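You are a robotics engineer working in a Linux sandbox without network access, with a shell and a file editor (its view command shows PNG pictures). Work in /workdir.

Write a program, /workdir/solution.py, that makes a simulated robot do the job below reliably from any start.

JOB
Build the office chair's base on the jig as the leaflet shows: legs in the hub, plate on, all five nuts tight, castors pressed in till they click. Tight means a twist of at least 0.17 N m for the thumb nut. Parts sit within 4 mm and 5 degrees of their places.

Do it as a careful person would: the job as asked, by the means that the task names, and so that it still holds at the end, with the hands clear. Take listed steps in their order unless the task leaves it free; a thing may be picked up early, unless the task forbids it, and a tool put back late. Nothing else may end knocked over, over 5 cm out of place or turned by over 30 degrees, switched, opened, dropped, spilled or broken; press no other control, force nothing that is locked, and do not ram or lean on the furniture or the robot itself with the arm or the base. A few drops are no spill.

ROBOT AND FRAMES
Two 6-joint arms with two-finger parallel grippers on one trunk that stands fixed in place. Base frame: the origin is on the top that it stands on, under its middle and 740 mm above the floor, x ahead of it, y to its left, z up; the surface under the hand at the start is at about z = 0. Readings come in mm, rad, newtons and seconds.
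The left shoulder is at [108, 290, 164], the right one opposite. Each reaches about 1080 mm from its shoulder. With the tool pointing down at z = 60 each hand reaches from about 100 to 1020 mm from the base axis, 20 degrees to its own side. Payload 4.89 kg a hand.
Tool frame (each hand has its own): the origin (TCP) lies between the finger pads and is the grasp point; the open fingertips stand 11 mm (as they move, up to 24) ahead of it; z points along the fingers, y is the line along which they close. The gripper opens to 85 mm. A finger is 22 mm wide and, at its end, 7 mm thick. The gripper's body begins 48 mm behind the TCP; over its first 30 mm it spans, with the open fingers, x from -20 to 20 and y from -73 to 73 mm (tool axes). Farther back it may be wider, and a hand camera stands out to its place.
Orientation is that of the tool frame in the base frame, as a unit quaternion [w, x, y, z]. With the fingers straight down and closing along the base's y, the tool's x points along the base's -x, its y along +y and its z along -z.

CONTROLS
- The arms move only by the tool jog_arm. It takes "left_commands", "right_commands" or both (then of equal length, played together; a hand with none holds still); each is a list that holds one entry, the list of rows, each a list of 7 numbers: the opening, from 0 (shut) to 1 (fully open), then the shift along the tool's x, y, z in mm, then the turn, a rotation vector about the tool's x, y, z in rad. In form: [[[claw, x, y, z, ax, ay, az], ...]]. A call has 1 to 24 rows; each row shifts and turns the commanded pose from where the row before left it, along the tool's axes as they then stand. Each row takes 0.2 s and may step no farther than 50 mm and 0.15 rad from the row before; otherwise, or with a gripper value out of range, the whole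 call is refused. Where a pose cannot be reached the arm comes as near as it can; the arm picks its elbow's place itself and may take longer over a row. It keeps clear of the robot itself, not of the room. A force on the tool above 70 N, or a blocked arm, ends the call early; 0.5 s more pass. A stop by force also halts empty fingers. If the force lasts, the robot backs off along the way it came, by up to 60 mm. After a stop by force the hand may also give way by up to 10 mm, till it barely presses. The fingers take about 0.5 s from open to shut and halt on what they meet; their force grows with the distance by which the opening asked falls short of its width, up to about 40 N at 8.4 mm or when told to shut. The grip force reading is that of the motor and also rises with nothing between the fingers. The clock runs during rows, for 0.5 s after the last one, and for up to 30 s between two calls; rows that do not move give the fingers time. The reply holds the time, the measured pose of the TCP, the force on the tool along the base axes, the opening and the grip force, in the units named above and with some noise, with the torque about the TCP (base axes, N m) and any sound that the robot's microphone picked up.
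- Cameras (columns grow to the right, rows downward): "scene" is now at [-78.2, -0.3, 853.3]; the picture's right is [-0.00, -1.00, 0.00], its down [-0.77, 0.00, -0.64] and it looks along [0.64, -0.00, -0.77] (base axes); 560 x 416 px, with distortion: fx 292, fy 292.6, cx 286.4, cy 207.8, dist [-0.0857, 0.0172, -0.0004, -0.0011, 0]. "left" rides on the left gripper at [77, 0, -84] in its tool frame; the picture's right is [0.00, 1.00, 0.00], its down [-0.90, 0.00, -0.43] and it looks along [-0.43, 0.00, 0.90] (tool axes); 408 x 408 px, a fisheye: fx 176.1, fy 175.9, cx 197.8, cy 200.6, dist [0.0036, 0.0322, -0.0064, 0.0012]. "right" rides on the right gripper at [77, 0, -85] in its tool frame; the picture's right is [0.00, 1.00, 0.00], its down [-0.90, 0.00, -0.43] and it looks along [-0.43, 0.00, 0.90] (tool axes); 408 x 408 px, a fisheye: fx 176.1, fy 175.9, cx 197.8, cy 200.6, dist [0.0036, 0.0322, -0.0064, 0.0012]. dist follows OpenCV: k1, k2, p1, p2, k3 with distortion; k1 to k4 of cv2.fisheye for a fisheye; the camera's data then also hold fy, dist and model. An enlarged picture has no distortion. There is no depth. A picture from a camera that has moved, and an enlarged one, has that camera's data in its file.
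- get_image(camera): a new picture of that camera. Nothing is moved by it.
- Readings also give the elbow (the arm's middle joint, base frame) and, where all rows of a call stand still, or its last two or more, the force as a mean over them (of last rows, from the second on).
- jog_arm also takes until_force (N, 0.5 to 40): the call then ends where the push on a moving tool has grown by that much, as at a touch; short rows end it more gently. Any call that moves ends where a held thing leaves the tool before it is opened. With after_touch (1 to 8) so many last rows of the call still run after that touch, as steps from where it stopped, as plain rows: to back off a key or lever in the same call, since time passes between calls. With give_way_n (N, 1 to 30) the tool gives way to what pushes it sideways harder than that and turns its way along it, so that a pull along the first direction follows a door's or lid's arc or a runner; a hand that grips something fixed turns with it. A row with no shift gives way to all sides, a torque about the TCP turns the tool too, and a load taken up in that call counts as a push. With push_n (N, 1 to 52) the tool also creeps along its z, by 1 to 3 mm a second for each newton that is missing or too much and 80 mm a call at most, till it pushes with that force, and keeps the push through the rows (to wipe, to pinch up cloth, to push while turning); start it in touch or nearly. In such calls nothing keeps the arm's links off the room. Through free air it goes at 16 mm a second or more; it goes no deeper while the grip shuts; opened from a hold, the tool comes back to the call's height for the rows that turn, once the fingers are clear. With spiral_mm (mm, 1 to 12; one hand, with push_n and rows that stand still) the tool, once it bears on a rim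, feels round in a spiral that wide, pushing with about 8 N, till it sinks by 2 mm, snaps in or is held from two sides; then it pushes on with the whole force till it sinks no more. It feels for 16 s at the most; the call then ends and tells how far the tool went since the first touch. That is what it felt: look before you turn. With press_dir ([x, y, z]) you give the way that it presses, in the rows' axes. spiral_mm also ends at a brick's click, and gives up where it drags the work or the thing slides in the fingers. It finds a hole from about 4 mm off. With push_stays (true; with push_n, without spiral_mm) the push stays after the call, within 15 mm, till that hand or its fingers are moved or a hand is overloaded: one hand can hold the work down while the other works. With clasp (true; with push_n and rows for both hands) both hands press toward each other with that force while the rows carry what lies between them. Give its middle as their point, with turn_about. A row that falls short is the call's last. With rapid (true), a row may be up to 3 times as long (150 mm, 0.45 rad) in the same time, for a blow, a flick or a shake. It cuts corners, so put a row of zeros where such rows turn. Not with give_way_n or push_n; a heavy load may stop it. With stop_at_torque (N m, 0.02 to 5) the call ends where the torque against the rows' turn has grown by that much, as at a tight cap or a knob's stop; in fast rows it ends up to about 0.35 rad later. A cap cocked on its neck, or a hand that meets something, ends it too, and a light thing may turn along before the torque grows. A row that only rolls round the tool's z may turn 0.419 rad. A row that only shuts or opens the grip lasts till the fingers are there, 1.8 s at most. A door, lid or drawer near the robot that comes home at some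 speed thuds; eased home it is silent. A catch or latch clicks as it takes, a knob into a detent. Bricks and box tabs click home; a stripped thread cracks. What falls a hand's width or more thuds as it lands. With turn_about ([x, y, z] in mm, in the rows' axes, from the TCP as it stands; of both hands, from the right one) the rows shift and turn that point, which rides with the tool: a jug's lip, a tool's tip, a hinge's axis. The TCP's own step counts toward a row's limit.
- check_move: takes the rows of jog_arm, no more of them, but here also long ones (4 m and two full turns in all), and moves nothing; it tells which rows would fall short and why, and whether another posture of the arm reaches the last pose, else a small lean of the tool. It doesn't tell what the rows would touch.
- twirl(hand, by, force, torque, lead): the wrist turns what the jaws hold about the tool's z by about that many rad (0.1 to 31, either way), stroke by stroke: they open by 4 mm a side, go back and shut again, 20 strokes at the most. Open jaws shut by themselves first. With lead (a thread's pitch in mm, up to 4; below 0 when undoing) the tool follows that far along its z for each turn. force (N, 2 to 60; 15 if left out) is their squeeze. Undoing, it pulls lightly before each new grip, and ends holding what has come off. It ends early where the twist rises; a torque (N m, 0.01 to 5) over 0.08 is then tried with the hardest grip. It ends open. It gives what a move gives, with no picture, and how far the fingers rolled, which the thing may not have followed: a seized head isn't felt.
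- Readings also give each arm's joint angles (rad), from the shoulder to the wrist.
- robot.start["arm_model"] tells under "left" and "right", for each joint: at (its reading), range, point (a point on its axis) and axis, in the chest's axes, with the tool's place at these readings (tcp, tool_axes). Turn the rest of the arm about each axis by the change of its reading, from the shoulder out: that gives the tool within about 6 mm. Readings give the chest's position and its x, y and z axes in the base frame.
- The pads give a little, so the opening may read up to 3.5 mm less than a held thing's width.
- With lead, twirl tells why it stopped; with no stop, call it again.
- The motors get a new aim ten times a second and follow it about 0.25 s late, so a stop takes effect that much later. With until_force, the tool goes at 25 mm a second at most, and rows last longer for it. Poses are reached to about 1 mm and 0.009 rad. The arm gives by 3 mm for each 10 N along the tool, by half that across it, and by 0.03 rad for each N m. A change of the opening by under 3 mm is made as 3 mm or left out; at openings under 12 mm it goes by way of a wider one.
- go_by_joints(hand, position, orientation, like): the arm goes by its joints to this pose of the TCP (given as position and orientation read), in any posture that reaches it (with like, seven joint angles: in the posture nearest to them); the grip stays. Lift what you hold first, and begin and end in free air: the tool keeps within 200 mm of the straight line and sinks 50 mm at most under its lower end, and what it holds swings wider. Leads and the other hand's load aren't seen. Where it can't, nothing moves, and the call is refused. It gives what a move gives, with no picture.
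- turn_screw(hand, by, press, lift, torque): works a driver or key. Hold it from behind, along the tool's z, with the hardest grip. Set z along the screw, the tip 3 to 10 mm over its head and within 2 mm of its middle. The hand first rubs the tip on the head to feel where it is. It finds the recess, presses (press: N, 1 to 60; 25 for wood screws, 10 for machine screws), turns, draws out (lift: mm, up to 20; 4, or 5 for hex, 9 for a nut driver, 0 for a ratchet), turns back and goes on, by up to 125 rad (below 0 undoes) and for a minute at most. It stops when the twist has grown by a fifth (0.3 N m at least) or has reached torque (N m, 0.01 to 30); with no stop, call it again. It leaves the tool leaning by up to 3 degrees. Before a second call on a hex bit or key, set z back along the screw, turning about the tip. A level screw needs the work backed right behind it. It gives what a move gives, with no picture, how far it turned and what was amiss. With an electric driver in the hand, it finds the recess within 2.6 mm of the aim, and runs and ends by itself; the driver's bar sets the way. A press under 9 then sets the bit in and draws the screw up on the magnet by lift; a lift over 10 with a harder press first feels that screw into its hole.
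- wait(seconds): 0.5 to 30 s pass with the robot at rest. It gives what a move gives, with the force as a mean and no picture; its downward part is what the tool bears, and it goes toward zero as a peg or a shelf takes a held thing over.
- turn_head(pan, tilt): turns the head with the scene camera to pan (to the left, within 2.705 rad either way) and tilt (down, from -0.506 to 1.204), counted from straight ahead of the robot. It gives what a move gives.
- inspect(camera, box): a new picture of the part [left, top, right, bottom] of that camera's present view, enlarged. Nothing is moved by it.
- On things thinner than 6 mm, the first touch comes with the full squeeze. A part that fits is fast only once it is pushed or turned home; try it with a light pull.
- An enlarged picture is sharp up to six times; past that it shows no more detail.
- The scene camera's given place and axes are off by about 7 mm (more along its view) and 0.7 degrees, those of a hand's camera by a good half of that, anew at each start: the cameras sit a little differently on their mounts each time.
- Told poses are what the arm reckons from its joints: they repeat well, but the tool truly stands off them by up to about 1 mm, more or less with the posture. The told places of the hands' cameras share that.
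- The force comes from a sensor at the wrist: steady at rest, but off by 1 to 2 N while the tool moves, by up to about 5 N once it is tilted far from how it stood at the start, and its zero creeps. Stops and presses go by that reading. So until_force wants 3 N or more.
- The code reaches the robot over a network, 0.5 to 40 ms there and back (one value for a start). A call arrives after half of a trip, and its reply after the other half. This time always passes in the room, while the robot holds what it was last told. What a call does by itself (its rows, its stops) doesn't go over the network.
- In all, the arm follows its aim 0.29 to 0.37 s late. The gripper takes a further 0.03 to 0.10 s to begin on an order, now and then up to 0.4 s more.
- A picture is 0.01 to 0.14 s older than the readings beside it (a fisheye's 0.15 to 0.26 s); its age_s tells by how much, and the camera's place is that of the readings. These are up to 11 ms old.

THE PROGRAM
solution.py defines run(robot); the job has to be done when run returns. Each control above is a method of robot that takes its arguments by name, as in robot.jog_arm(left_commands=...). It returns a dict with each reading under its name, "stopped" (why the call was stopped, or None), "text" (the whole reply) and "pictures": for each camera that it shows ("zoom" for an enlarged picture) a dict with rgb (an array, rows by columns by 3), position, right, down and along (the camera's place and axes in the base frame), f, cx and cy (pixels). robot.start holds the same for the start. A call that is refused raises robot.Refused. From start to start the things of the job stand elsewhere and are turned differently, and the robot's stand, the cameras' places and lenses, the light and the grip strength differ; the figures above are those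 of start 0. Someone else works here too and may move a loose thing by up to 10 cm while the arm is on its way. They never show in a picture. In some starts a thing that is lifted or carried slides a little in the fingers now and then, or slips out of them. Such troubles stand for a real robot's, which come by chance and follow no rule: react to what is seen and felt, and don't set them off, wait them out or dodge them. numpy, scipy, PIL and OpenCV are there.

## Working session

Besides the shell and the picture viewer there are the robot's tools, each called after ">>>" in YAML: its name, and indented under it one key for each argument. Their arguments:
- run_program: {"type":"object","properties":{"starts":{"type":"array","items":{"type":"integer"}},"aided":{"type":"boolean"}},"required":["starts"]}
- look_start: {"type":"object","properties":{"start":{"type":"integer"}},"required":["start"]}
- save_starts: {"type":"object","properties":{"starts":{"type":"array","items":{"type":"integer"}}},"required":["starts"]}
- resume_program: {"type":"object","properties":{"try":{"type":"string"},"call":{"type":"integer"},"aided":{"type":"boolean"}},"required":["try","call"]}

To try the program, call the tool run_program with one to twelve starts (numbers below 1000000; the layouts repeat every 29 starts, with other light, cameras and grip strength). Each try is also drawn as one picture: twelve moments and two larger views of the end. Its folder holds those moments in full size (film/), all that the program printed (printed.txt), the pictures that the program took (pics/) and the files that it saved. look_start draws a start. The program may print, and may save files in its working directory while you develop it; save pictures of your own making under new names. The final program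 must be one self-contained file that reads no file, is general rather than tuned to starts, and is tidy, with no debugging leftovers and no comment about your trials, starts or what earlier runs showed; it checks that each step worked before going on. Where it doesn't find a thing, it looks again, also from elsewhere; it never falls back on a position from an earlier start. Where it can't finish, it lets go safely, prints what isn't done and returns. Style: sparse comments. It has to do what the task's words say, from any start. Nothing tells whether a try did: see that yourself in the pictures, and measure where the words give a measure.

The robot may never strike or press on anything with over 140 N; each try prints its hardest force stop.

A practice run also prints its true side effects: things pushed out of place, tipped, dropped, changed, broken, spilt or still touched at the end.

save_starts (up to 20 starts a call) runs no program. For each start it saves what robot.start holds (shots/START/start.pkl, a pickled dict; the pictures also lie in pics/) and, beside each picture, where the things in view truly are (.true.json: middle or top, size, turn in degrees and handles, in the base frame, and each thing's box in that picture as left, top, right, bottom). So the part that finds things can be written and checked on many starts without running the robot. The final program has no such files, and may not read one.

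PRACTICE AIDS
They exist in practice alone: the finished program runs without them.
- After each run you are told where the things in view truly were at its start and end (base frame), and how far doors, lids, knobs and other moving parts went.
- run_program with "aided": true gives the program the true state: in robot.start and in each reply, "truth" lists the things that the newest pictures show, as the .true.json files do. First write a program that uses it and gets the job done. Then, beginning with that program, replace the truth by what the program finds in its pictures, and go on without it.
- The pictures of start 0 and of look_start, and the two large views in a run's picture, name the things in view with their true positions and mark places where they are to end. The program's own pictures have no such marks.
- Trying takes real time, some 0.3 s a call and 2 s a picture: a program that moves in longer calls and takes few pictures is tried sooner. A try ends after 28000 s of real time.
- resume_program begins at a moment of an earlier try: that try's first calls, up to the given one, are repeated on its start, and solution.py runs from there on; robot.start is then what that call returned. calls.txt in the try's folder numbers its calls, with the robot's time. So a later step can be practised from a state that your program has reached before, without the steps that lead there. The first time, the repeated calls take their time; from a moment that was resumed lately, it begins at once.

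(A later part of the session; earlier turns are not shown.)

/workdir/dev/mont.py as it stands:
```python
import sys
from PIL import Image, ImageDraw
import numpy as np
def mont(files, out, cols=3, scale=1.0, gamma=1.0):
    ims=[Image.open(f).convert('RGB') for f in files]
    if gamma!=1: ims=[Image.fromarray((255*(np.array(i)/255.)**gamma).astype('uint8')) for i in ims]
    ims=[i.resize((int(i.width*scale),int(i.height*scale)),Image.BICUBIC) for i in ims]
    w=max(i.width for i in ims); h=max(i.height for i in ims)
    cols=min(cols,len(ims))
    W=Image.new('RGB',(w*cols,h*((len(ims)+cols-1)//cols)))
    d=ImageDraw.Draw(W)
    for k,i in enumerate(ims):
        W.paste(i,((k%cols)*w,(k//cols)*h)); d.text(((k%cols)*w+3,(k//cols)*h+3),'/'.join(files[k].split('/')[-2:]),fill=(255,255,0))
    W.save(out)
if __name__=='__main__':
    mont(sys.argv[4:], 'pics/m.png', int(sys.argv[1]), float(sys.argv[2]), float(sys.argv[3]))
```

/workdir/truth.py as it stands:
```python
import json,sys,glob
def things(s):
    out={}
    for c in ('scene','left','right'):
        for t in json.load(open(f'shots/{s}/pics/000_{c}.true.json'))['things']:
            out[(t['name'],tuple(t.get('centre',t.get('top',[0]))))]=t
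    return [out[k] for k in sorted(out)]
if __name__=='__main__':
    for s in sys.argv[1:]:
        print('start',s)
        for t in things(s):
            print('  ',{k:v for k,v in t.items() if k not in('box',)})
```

View /workdir/pics/m1.png

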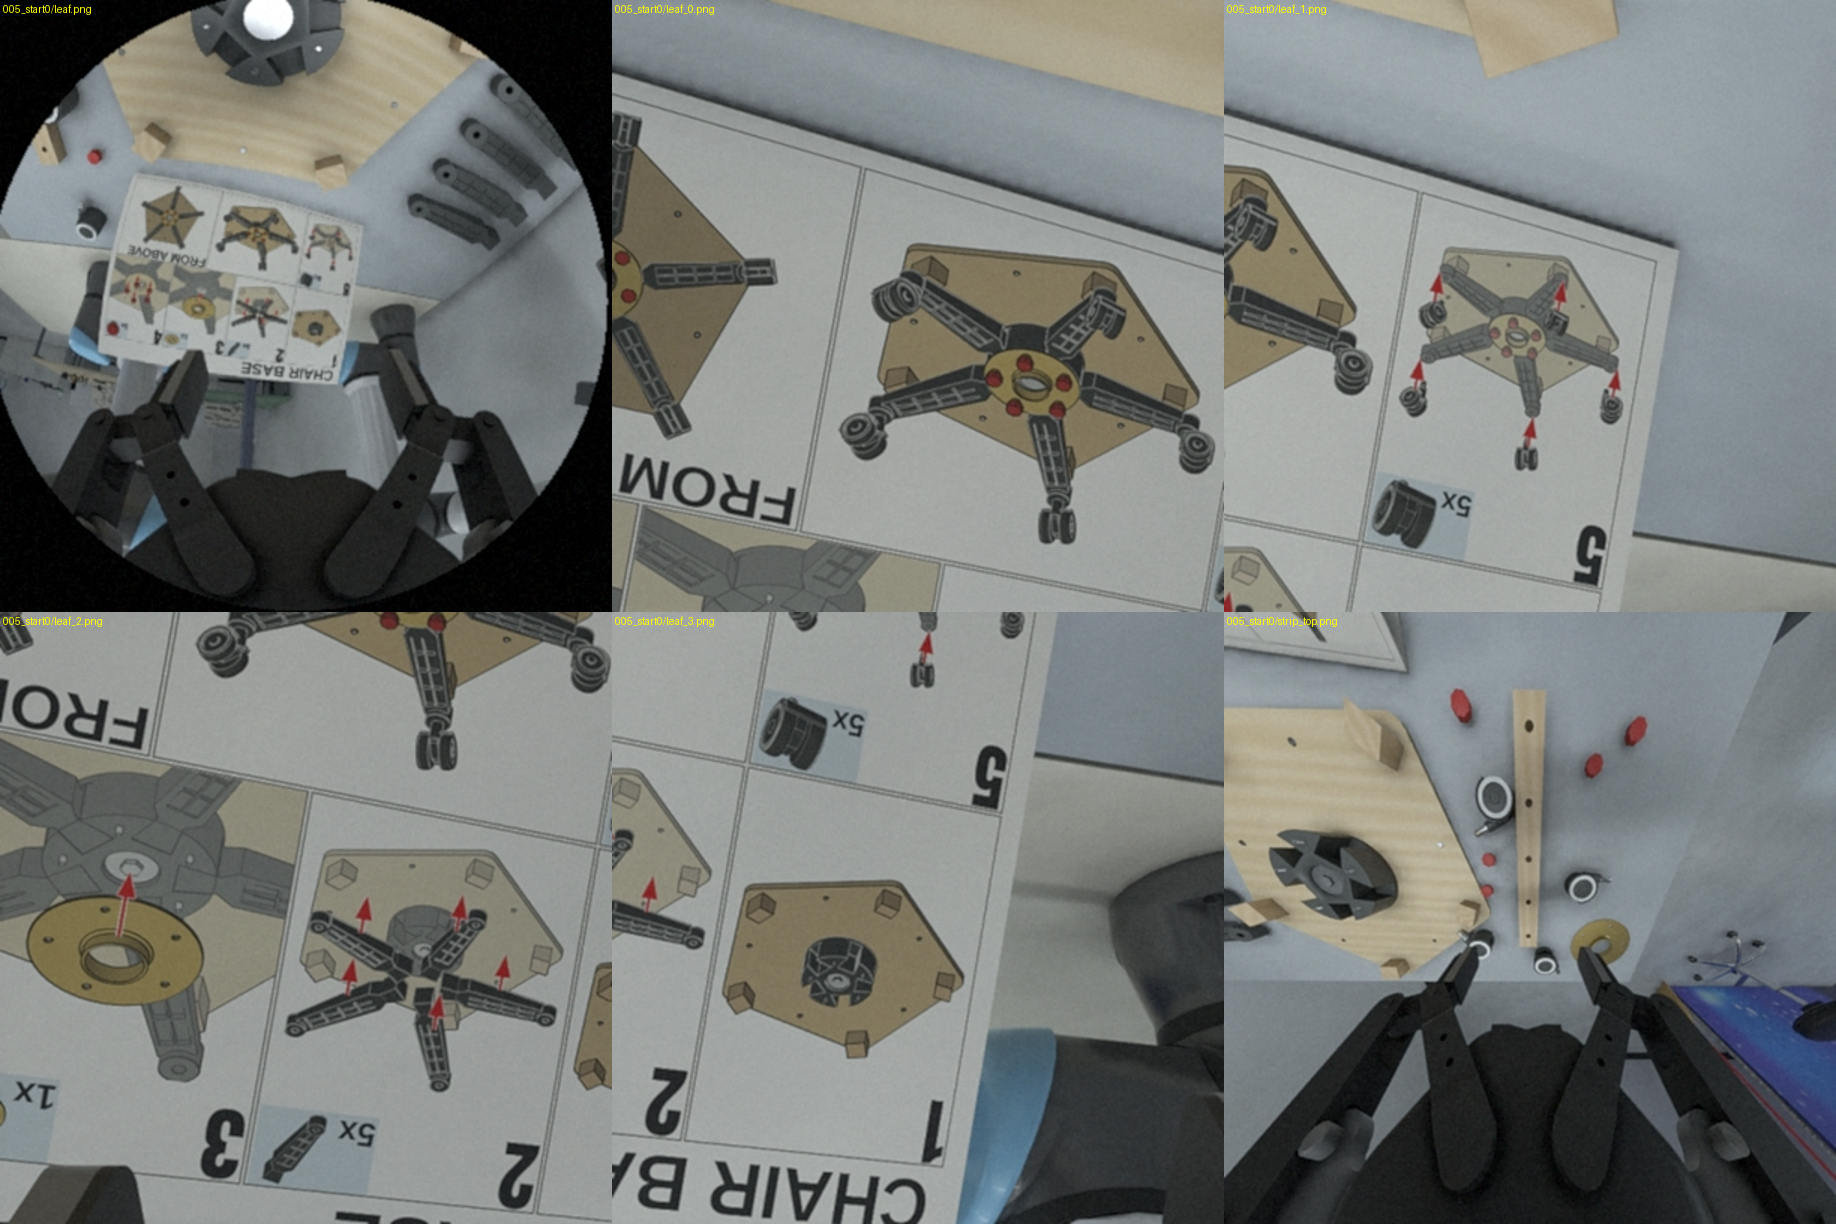

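View /workdir/pics/m2.png

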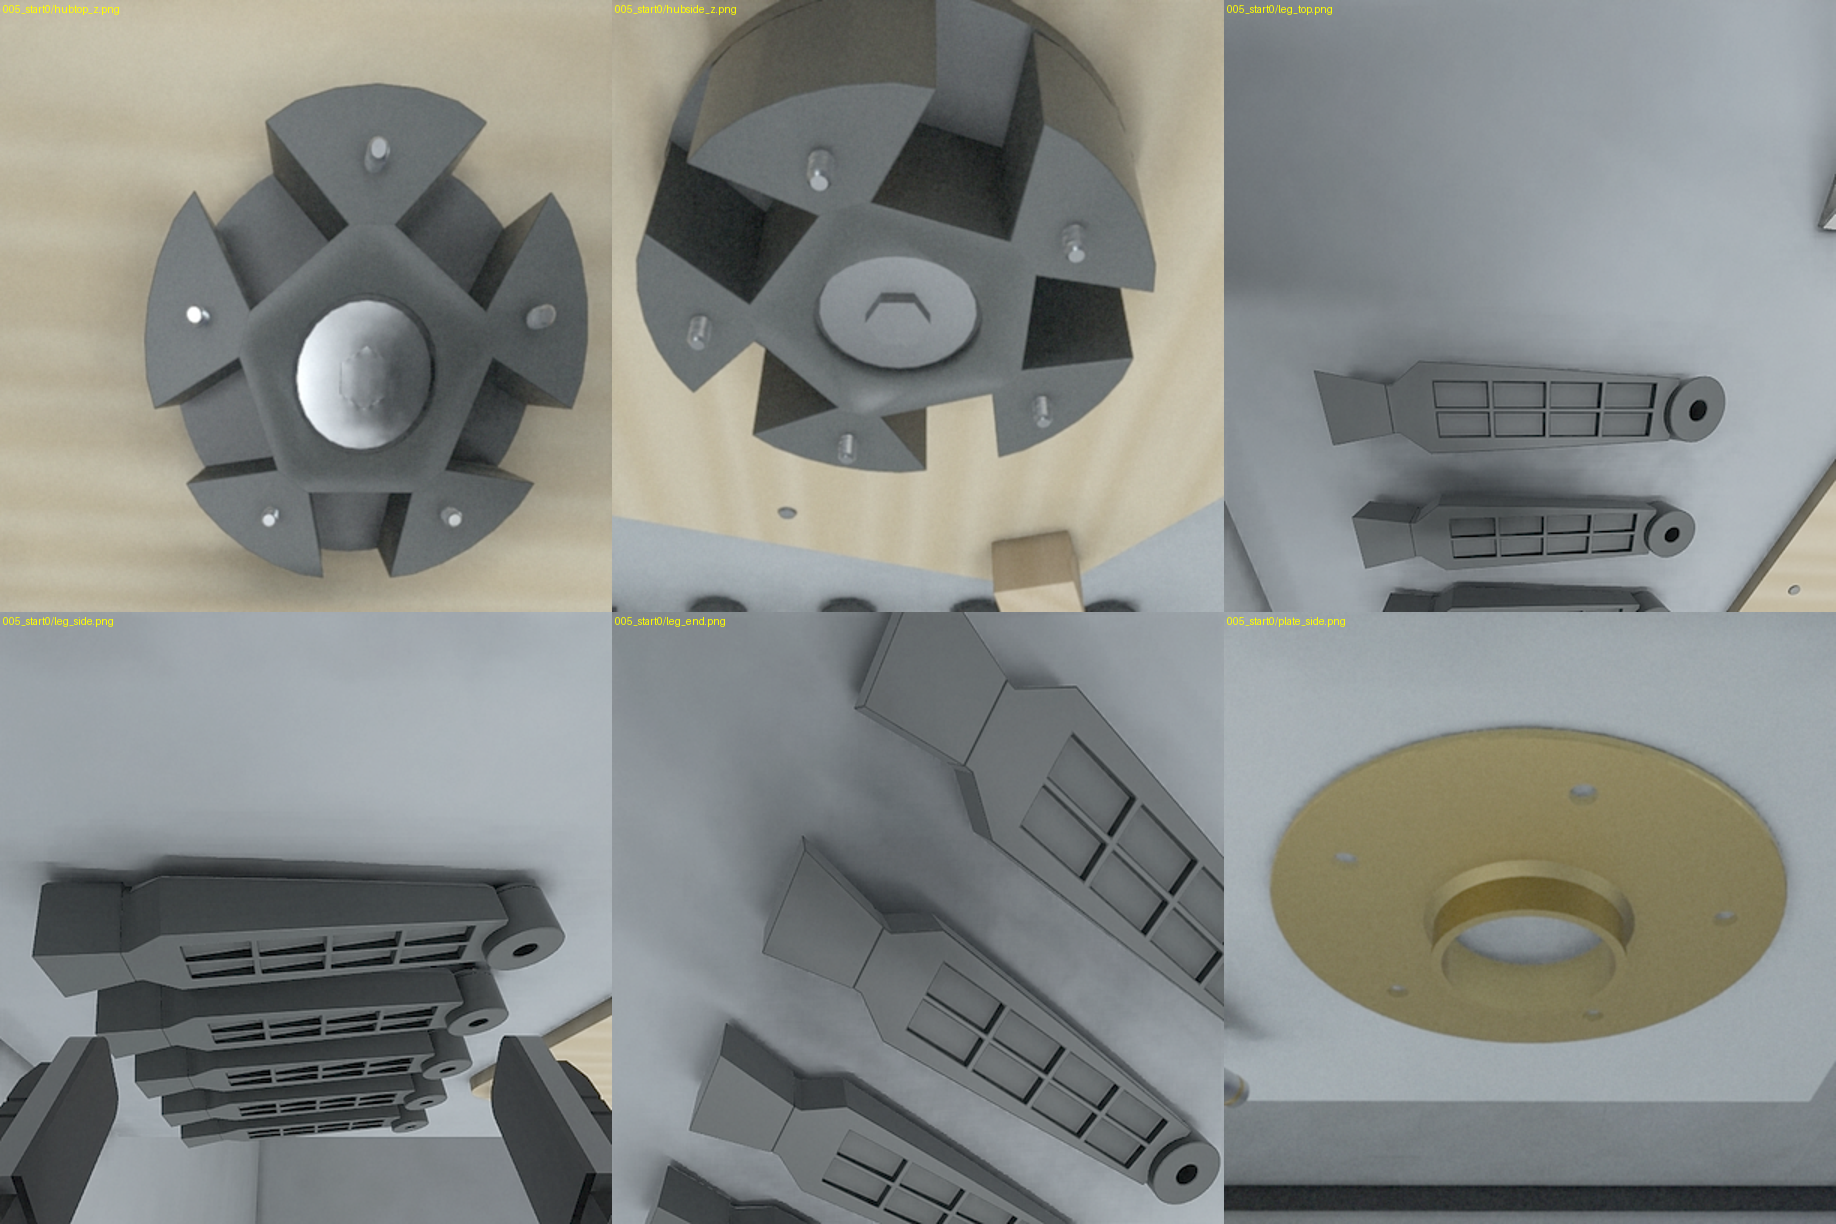

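View /workdir/pics/m.png

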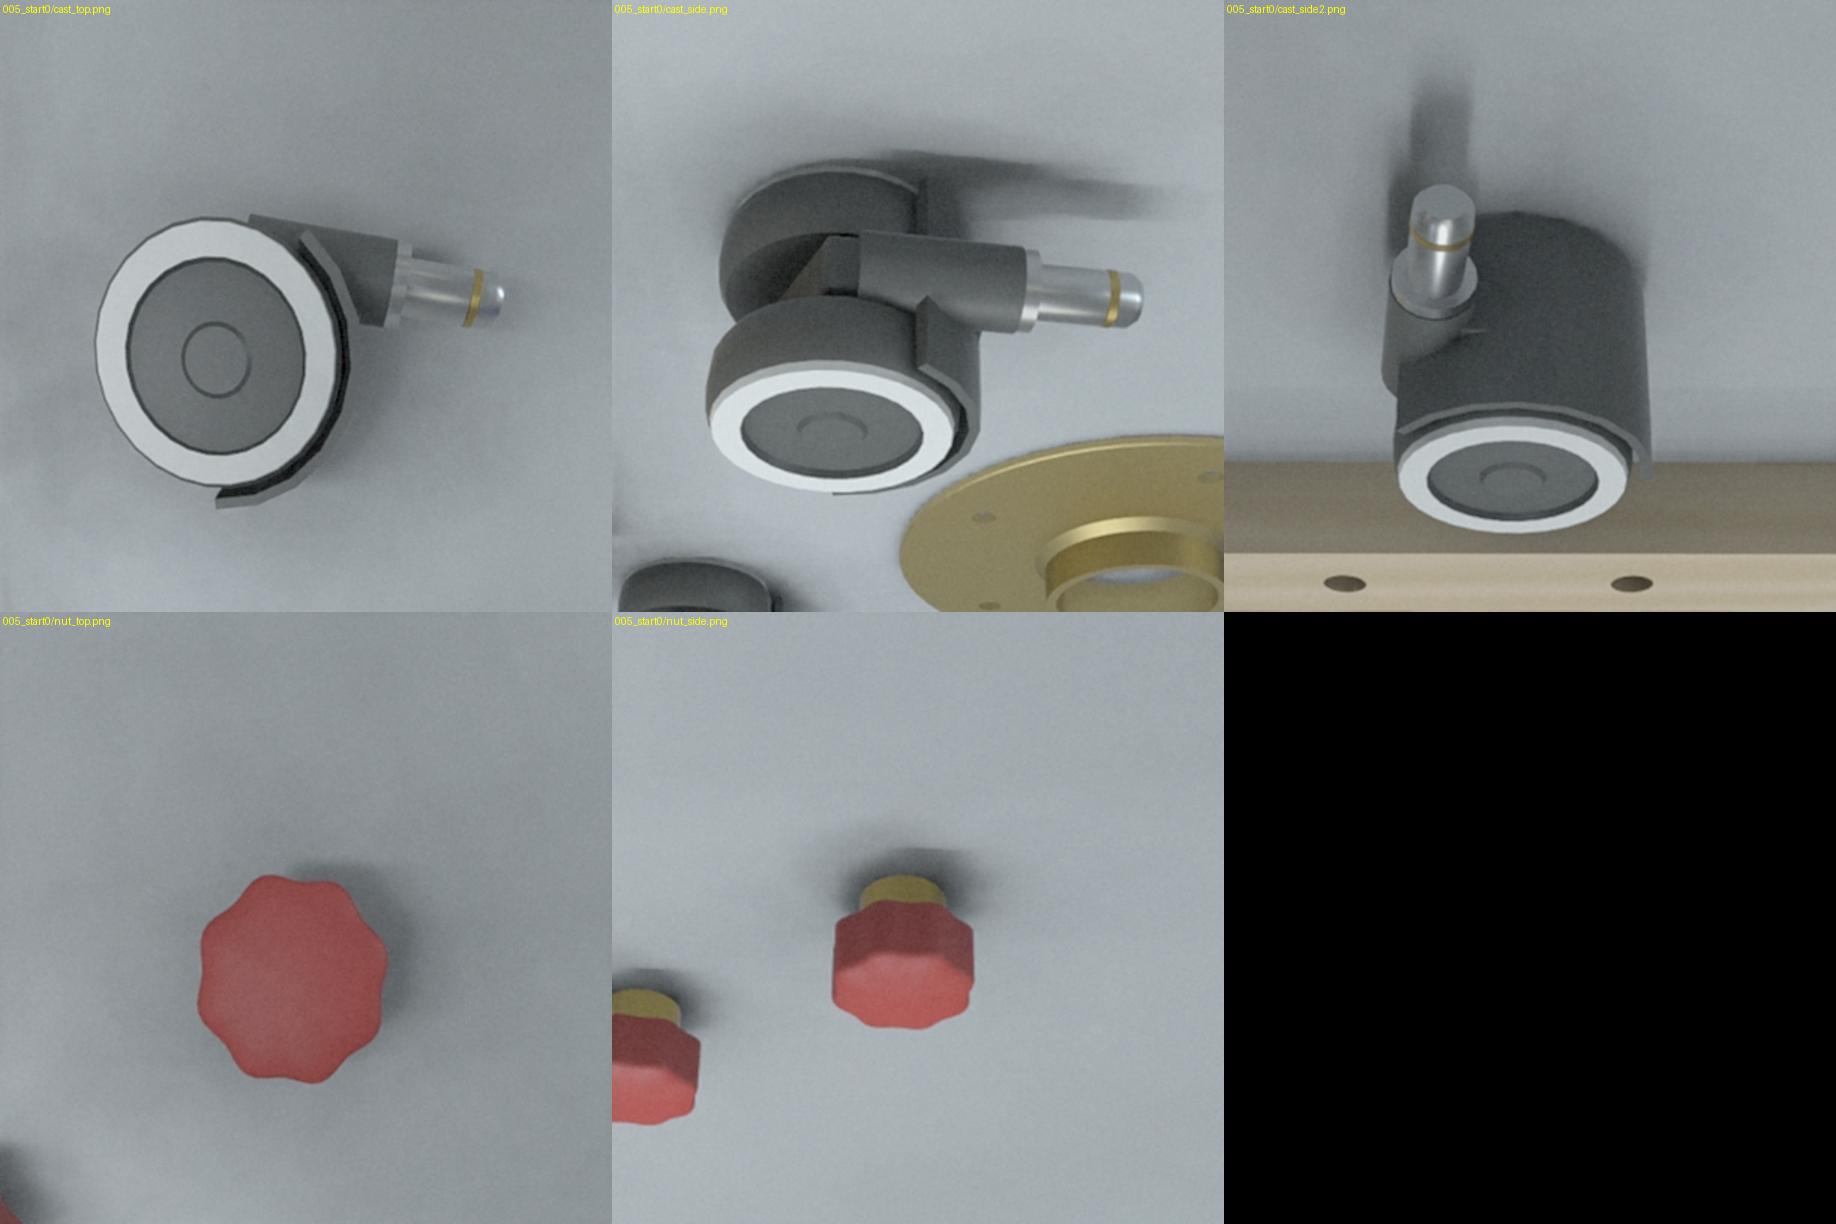

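```bash
cd /workdir; cat > dev/geo.py <<'E'
import numpy as np, cv2, pickle
from PIL import Image
def axes(pic): return np.array([pic['right'],pic['down'],pic['along']]).T
def project(pic,P):
    v=(np.asarray(P,float)-pic['position'])@axes(pic)
    x,y,z=v[...,0],v[...,1],v[...,2]
    m=pic.get('model')
    if m=='fisheye':
        r=np.hypot(x,y)+1e-9; th=np.arctan2(r,z); k=pic['dist']
        s=th*(1+k[0]*th**2+k[1]*th**4+k[2]*th**6+k[3]*th**8)/r
        a,b=x*s,y*s
    else:
        a,b=x/z,y/z
        if m=='radial':
            k1,k2,p1,p2,k3=pic['dist']; r2=a*a+b*b; s=1+k1*r2+k2*r2**2+k3*r2**3
            a,b=a*s+2*p1*a*b+p2*(r2+2*a*a),b*s+p1*(r2+2*b*b)+2*p2*a*b
    return np.stack([pic['cx']+pic['f']*a,pic['cy']+pic.get('fy',pic['f'])*b],-1)
def ray(pic,u,v):
    K=np.array([[pic['f'],0,pic['cx']],[0,pic.get('fy',pic['f']),pic['cy']],[0,0,1]])
    p=np.array([[[u,v]]],float); m=pic.get('model')
    if m=='fisheye': q=cv2.fisheye.undistortPoints(p,K,np.array(pic['dist'])[:4])
    else: q=cv2.undistortPoints(p,K,np.array(pic['dist']) if m else None)
    d=axes(pic)@np.array([*q[0,0],1]); return d/np.linalg.norm(d)
def onz(pic,u,v,z):
    d=ray(pic,u,v); return pic['position']+d*(z-pic['position'][2])/d[2]
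def tri(obs):
    A=np.zeros((3,3));b=np.zeros(3)
    for pic,u,v in obs:
        d=ray(pic,u,v);M=np.eye(3)-np.outer(d,d);A+=M;b+=M@pic['position']
    return np.linalg.solve(A,b)
def rect(pic,x0,x1,y0,y1,z,res):
    xs=np.arange(x1,x0,-res);ys=np.arange(y1,y0,-res)
    X,Y=np.meshgrid(xs,ys,indexing='ij')
    uv=project(pic,np.stack([X,Y,np.full_like(X,z)],-1)).astype('float32')
    return cv2.remap(pic['rgb'],uv[...,0],uv[...,1],cv2.INTER_CUBIC)
def load(f): return pickle.load(open(f,'rb'))
E
cd dev; python3 -c "
from geo import *
from PIL import ImageDraw
ims=[]
for s in (0,1,2,3,4,7):
    pic=load(f'../shots/{s}/start.pkl')['pictures']['scene']
    im=Image.fromarray(rect(pic,0.,1200,-800.,1000,0.,3)); d=ImageDraw.Draw(im)
    for y in range(-800,1000,200): d.line([((1000-y)/3,0),((1000-y)/3,8)],fill='yellow'); d.text(((1000-y)/3,10),str(y),fill='yellow')
    for x in range(0,1200,200): d.line([(0,(1200-x)/3),(8,(1200-x)/3)],fill='yellow'); d.text((10,(1200-x)/3),str(x),fill='yellow')
    ims.append(im)
W=Image.new('RGB',(1800,800))
for k,i in enumerate(ims): W.paste(i,((k%3)*600,(k//3)*400))
W.save('../pics/m.png')
pic=load('../shots/0/start.pkl')['pictures']['scene']
print(onz(pic,327,72,-740),onz(pic,335,140,-740),onz(pic,430,225,0))
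"
cd ..; python3 dev/mont.py 2 1.2 0.8 runs/005_start0/film/{09,10,11}*.png shots/0/pics/000_right.png;  cp pics/m.png pics/m1.png; cd dev; python3 -c "
from geo import *
from PIL import ImageDraw
ims=[]
for s in (0,1,2,3,4,7):
    pic=load(f'../shots/{s}/start.pkl')['pictures']['scene']
    im=Image.fromarray(rect(pic,0.,1200,-800.,1000,0.,3)); d=ImageDraw.Draw(im)
    for y in range(-800,1000,200): d.line([((1000-y)/3,0),((1000-y)/3,8)],fill='yellow'); d.text(((1000-y)/3,10),str(y),fill='yellow')
    for x in range(0,1200,200): d.line([(0,(1200-x)/3),(8,(1200-x)/3)],fill='yellow'); d.text((10,(1200-x)/3),str(x),fill='yellow')
    ims.append(im)
W=Image.new('RGB',(1800,800))
for k,i in enumerate(ims): W.paste(i,((k%3)*600,(k//3)*400))
W.save('../pics/m.png')"
```

```text
[3326.47800668 -495.73375212 -740.        ] [2014.35850248 -437.67771839 -740.        ] [ 543.35147258 -533.32553668    0.        ]
```

View /workdir/pics/m.png

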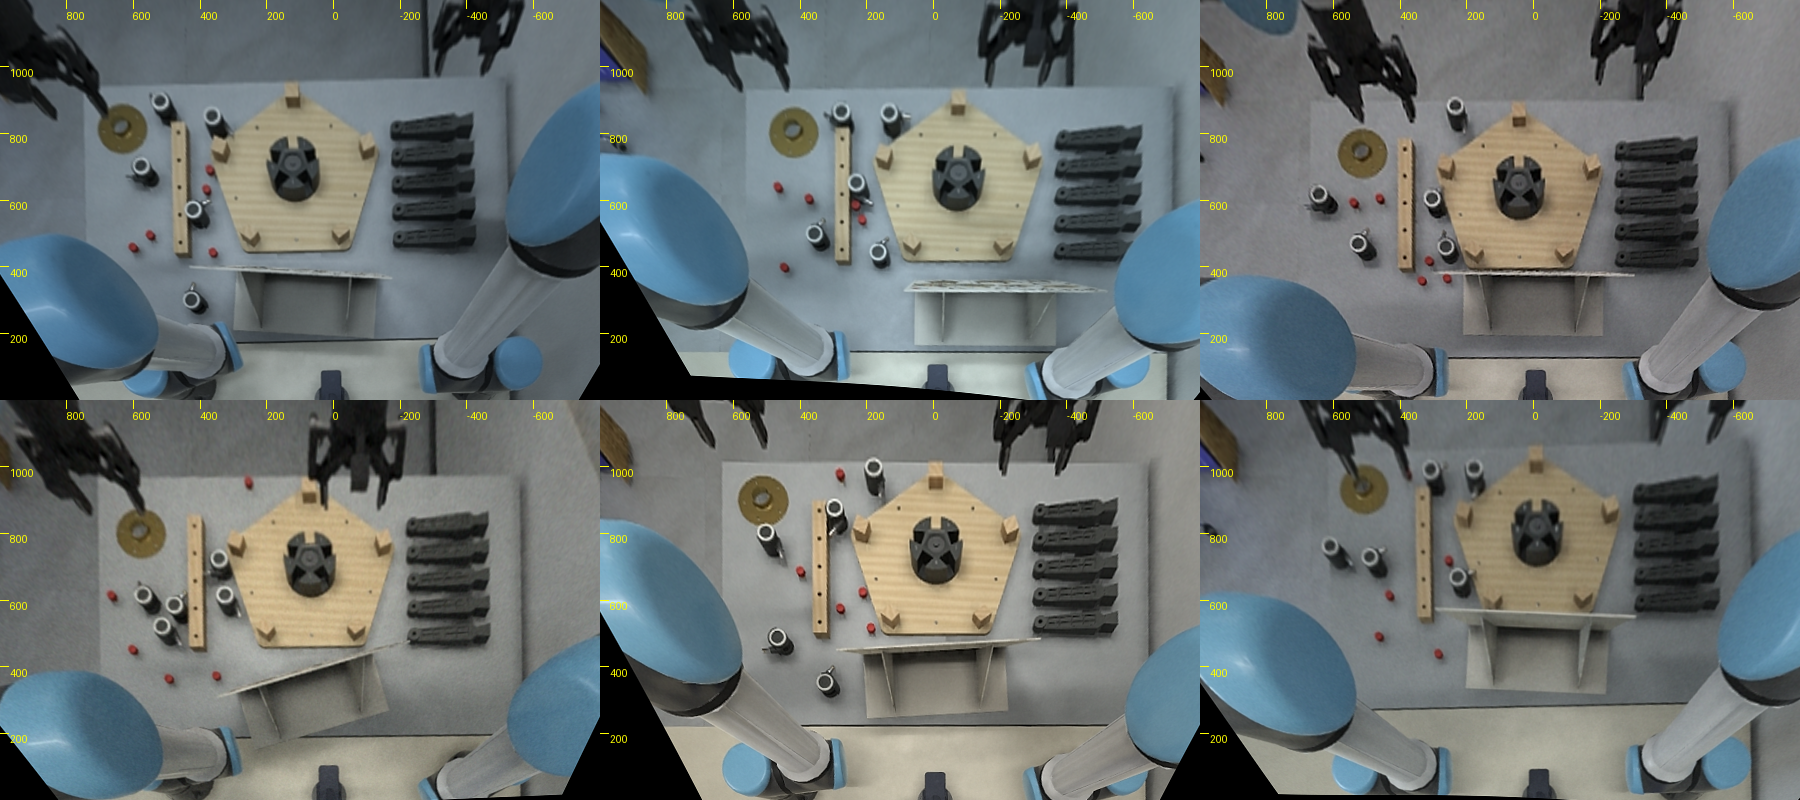

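View /workdir/pics/m1.png

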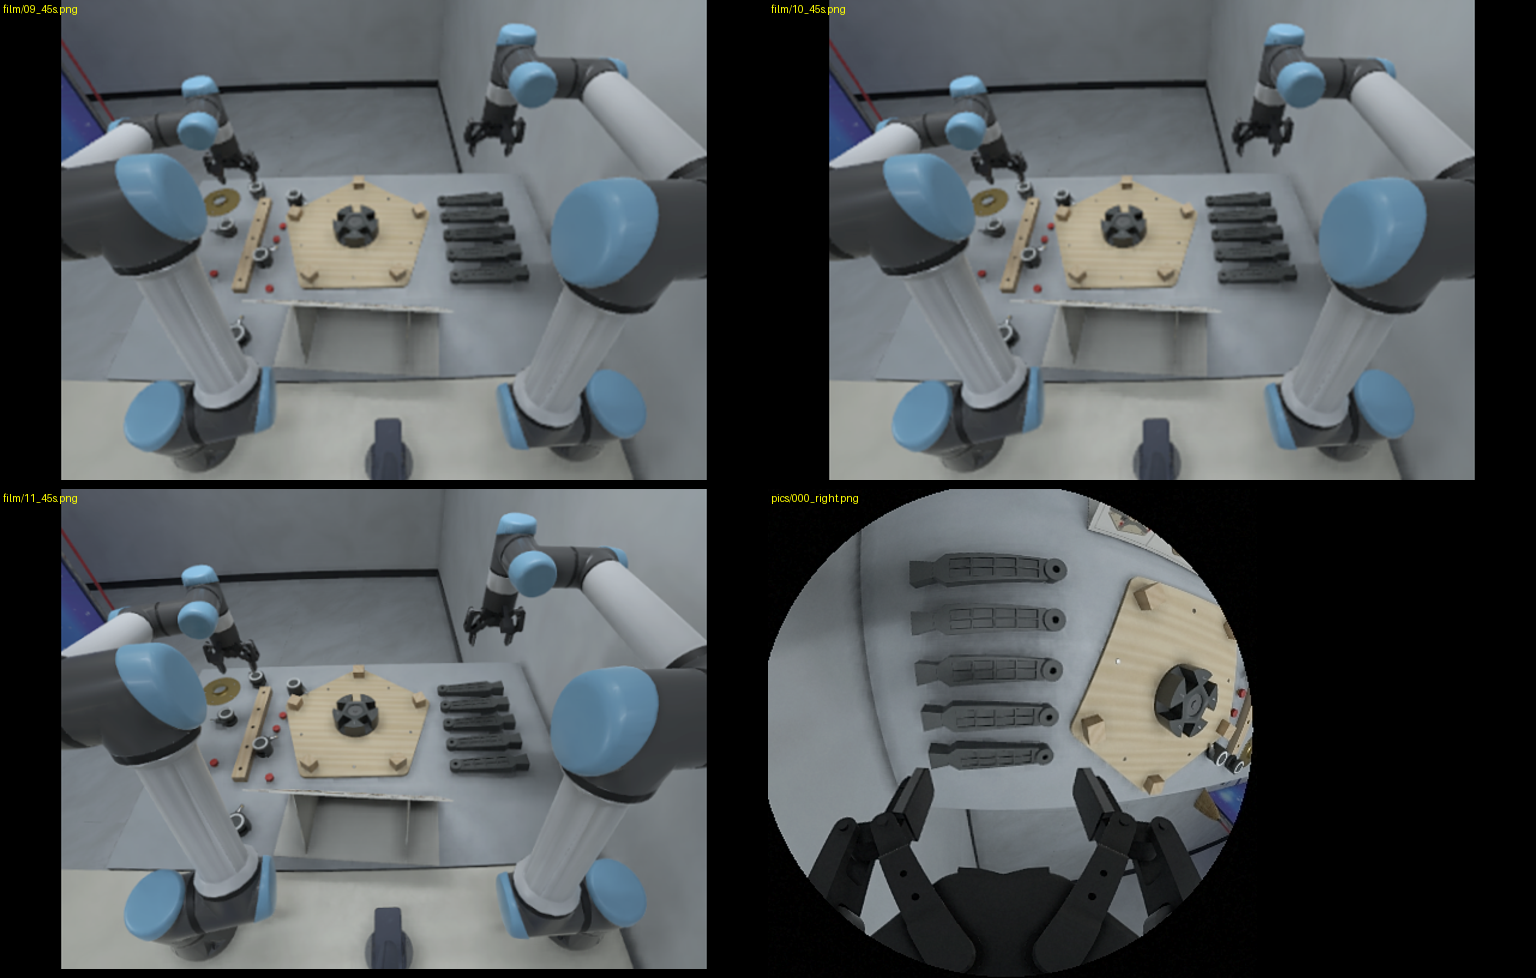

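```bash
cd /workdir; python3 -c "
from truth import *
import numpy as np,pickle
for s in range(18):
    T=things(s)
    L=[t for t in T if t['name']=='base leg']
    x0=L[0]['centre'][0]+200;y0=L[0]['centre'][1]+380
    rel=lambda n:[(int(t['centre'][0]-x0),int(t['centre'][1]-y0)) for t in T if t['name']==n]
    d=pickle.load(open(f'shots/{s}/start.pkl','rb'))
    print(s,x0,y0,len(L),set(t['yaw'] for t in L),'P',rel('clamp plate'),'C',rel('twin-wheel castor'),'N',rel('thumb nut'), set((t['name'][:5],t['tilt']) for t in T if t['tilt'] not in (10,) and not (t['name'][:4]=='twin' and t['tilt']==90) and t['tilt']!=0), d['left_position'],d['right_position'],d['chest position'])
"
```

```text
0 670.0 74.0 5 {90.0} P [(163, 538)] C [(-362, 313), (-113, 294), (11, 470), (132, 239), (206, 402)] N [(-224, 267), (-204, 503), (-168, 452), (-38, 282), (21, 272)] set() [489.9, 434.6, 357.7] [653.5, -281.6, 272.7] [0.1, 0.0, 163.8]
1 620.0 -76.0 5 {90.0} P [(164, 510)] C [(-207, 235), (-154, 418), (-30, 295), (170, 201), (187, 365)] N [(-244, 531), (-105, 300), (-64, 319), (-43, 458), (-9, 550)] set() [576.2, 342.5, 304.8] [542.8, -140.1, 339.6] [0.0, -0.0, 164.0]
2 620.0 24.0 5 {90.0} P [(132, 496)] C [(-165, 228), (-159, 471), (-31, 258), (-29, 610), (209, 202)] N [(-262, 311), (-255, 236), (-203, 289), (-29, 514), (-16, 436)] set() [489.2, 275.3, 347.3] [611.8, -171.5, 302.8] [0.0, 0.0, 164.1]
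3 670.0 24.0 5 {90.0} P [(125, 527)] C [(-198, 437), (-112, 259), (-112, 396), (-79, 496), (6, 295)] N [(-317, 443), (-309, 303), (-230, 548), (-70, 607), (260, 200)] set() [474.8, 369.5, 362.7] [472.1, -46.9, 372.2] [0.2, -0.2, 163.9]
4 720.0 -26.0 5 {90.0} P [(178, 532)] C [(-370, 325), (-257, 483), (22, 495), (95, 317), (204, 198)] N [(-208, 211), (-151, 300), (-104, 235), (-43, 416), (241, 300)] set() [610.9, 348.9, 350.8] [536.9, -161.4, 373.1] [0.1, 0.0, 163.7]
5 670.0 -76.0 5 {90.0} P [(170, 517)] C [(-337, 409), (-285, 288), (-2, 303), (12, 603), (215, 196)] N [(-236, 205), (-192, 449), (-151, 298), (-125, 423), (208, 303)] set() [547.7, 301.7, 283.9] [526.0, -194.7, 320.9] [-0.2, -0.0, 163.8]
6 770.0 -26.0 5 {90.0} P [(159, 574)] C [(-314, 422), (-200, 239), (-85, 449), (118, 273), (229, 312)] N [(-342, 305), (-211, 417), (-59, 528), (-54, 285), (-8, 561)] set() [634.7, 409.2, 326.1] [550.4, -109.2, 314.0] [-0.0, 0.0, 164.2]
7 770.0 -26.0 5 {90.0} P [(180, 544)] C [(-129, 234), (-60, 489), (-46, 609), (163, 206), (183, 309)] N [(-332, 319), (-276, 497), (-154, 464), (-55, 284), (209, 405)] set() [569.7, 279.7, 354.5] [622.2, -271.6, 347.8] [0.1, -0.0, 164.0]
8 670.0 -76.0 5 {90.0} P [(161, 504)] C [(-201, 226), (-142, 476), (-90, 603), (215, 171), (232, 313)] N [(-250, 457), (-237, 150), (-116, 226), (-66, 516), (18, 302)] set() [595.2, 341.5, 344.2] [549.4, -113.5, 339.0] [0.2, 0.1, 163.8]
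9 720.0 24.0 5 {90.0} P [(85, 529)] C [(-311, 499), (-187, 412), (-92, 261), (56, 303), (130, 293)] N [(-283, 311), (-243, 244), (-89, 474), (-71, 542), (-3, 303)] set() [480.1, 289.8, 373.5] [653.3, -282.0, 271.8] [0.0, 0.1, 164.1]
10 670.0 24.0 5 {90.0} P [(156, 575)] C [(-198, 287), (-105, 196), (-105, 409), (119, 200), (193, 422)] N [(-207, 494), (-203, 425), (-110, 570), (-90, 474), (104, 430)] {('twin-', 30)} [600.8, 509.5, 321.9] [653.2, -281.8, 271.8] [-0.1, -0.1, 164.1]
11 670.0 24.0 5 {90.0} P [(147, 549)] C [(-195, 230), (-195, 337), (-87, 291), (-12, 444), (216, 293)] N [(-290, 523), (-149, 523), (-134, 443), (-22, 530), (6, 295)] {('twin-', 2)} [598.3, 385.2, 348.9] [653.5, -281.4, 272.3] [-0.1, 0.0, 164.2]
12 720.0 -126.0 5 {90.0} P [(120, 591)] C [(-344, 377), (-164, 294), (26, 286), (198, 451), (210, 172)] N [(-291, 266), (-230, 505), (-100, 506), (-54, 424), (191, 368)] set() [526.0, 194.7, 292.0] [522.6, -204.5, 292.4] [0.0, -0.1, 164.0]
13 620.0 -126.0 5 {90.0} P [(130, 527)] C [(-358, 468), (-171, 530), (-162, 218), (5, 290), (139, 259)] N [(-308, 309), (-243, 292), (-171, 407), (-32, 517), (227, 364)] set() [551.7, 240.3, 305.4] [551.5, -338.1, 368.6] [0.0, 0.1, 164.1]
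14 670.0 24.0 5 {90.0} P [(116, 547)] C [(-333, 363), (-154, 263), (-75, 455), (-62, 566), (122, 415)] N [(-275, 491), (-234, 411), (-178, 492), (-24, 287), (68, 299)] set() [515.6, 347.8, 302.2] [653.5, -281.6, 271.6] [0.1, -0.2, 164.1]
15 620.0 -26.0 5 {90.0} P [(133, 522)] C [(-204, 221), (-92, 261), (-28, 453), (46, 293), (181, 274)] N [(-322, 357), (-268, 466), (-224, 469), (-142, 537), (-19, 274)] set() [610.3, 425.5, 325.4] [549.9, -108.9, 272.6] [-0.0, -0.0, 163.9]
16 670.0 -26.0 5 {90.0} P [(137, 531)] C [(-212, 220), (-78, 287), (-48, 448), (152, 446), (204, 152)] N [(-325, 305), (-285, 596), (-219, 437), (-147, 491), (-20, 543)] {('twin-', 83)} [602.7, 313.3, 363.7] [543.9, -135.5, 329.0] [0.1, -0.1, 164.0]
17 720.0 24.0 5 {90.0} P [(153, 515)] C [(-140, 480), (-114, 205), (110, 277), (177, 140), (196, 263)] N [(-182, 223), (-54, 284), (-34, 559), (158, 314), (204, 382)] {('twin-', 30)} [603.0, 376.9, 276.9] [440.3, -176.8, 344.4] [-0.2, -0.0, 164.1]
```

```bash
cd /workdir; python3 truth.py 10 11 16 17 | grep -E "start|castor"; python3 dev/mont.py 2 2.2 0.7 shots/{10,11,16,17}/pics/000_left.png
```

```text
start 10
   {'name': 'twin-wheel castor', 'centre': [472.0, 311.0, 24.0], 'size': [57.0, 48.0, 82.0], 'yaw': -147.0, 'tilt': 90, 'foot_top_z': [0.0, 48.0]}
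   {'name': 'twin-wheel castor', 'centre': [565.0, 220.0, 27.0], 'size': [57.0, 48.0, 82.0], 'yaw': -91.0, 'tilt': 30, 'foot_top_z': [-23.0, 77.0]}
   {'name': 'twin-wheel castor', 'centre': [565.0, 433.0, 24.0], 'size': [57.0, 48.0, 82.0], 'yaw': -78.0, 'tilt': 90, 'foot_top_z': [0.0, 48.0]}
   {'name': 'twin-wheel castor', 'centre': [789.0, 224.0, 27.0], 'size': [57.0, 48.0, 82.0], 'yaw': -157.0, 'tilt': 30, 'foot_top_z': [-23.0, 77.0]}
   {'name': 'twin-wheel castor', 'centre': [863.0, 446.0, 24.0], 'size': [57.0, 48.0, 82.0], 'yaw': -90.0, 'tilt': 90, 'foot_top_z': [0.0, 48.0]}
start 11
   {'name': 'twin-wheel castor', 'centre': [475.0, 254.0, 24.0], 'size': [57.0, 48.0, 82.0], 'yaw': -158.0, 'tilt': 90, 'foot_top_z': [0.0, 48.0]}
   {'name': 'twin-wheel castor', 'centre': [475.0, 361.0, 41.0], 'size': [57.0, 48.0, 82.0], 'yaw': 132.0, 'tilt': 2, 'foot_top_z': [-2.0, 83.0]}
   {'name': 'twin-wheel castor', 'centre': [583.0, 315.0, 24.0], 'size': [57.0, 48.0, 82.0], 'yaw': 30.0, 'tilt': 90, 'foot_top_z': [0.0, 48.0]}
   {'name': 'twin-wheel castor', 'centre': [658.0, 468.0, 24.0], 'size': [57.0, 48.0, 82.0], 'yaw': -171.0, 'tilt': 90, 'foot_top_z': [0.0, 48.0]}
   {'name': 'twin-wheel castor', 'centre': [886.0, 317.0, 24.0], 'size': [57.0, 48.0, 82.0], 'yaw': 83.0, 'tilt': 90, 'foot_top_z': [0.0, 48.0]}
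start 16
   {'name': 'twin-wheel castor', 'centre': [458.0, 194.0, 24.0], 'size': [57.0, 48.0, 82.0], 'yaw': -56.0, 'tilt': 90, 'foot_top_z': [0.0, 48.0]}
   {'name': 'twin-wheel castor', 'centre': [592.0, 261.0, 24.0], 'size': [57.0, 48.0, 82.0], 'yaw': -144.0, 'tilt': 90, 'foot_top_z': [0.0, 48.0]}
   {'name': 'twin-wheel castor', 'centre': [622.0, 422.0, 24.0], 'size': [57.0, 48.0, 82.0], 'yaw': 88.0, 'tilt': 90, 'foot_top_z': [0.0, 48.0]}
   {'name': 'twin-wheel castor', 'centre': [822.0, 420.0, 25.0], 'size': [57.0, 48.0, 82.0], 'yaw': -19.0, 'tilt': 83, 'foot_top_z': [-6.0, 57.0]}
   {'name': 'twin-wheel castor', 'centre': [874.0, 126.0, 24.0], 'size': [57.0, 48.0, 82.0], 'yaw': 61.0, 'tilt': 90, 'foot_top_z': [0.0, 48.0]}
start 17
   {'name': 'twin-wheel castor', 'centre': [580.0, 504.0, 24.0], 'size': [57.0, 48.0, 82.0], 'yaw': -38.0, 'tilt': 90, 'foot_top_z': [0.0, 48.0]}
   {'name': 'twin-wheel castor', 'centre': [606.0, 229.0, 27.0], 'size': [57.0, 48.0, 82.0], 'yaw': -109.0, 'tilt': 30, 'foot_top_z': [-23.0, 77.0]}
   {'name': 'twin-wheel castor', 'centre': [830.0, 301.0, 24.0], 'size': [57.0, 48.0, 82.0], 'yaw': -84.0, 'tilt': 90, 'foot_top_z': [0.0, 48.0]}
   {'name': 'twin-wheel castor', 'centre': [897.0, 164.0, 27.0], 'size': [57.0, 48.0, 82.0], 'yaw': -135.0, 'tilt': 30, 'foot_top_z': [-23.0, 77.0]}
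   {'name': 'twin-wheel castor', 'centre': [916.0, 287.0, 24.0], 'size': [57.0, 48.0, 82.0], 'yaw': 18.0, 'tilt': 90, 'foot_top_z': [0.0, 48.0]}
```

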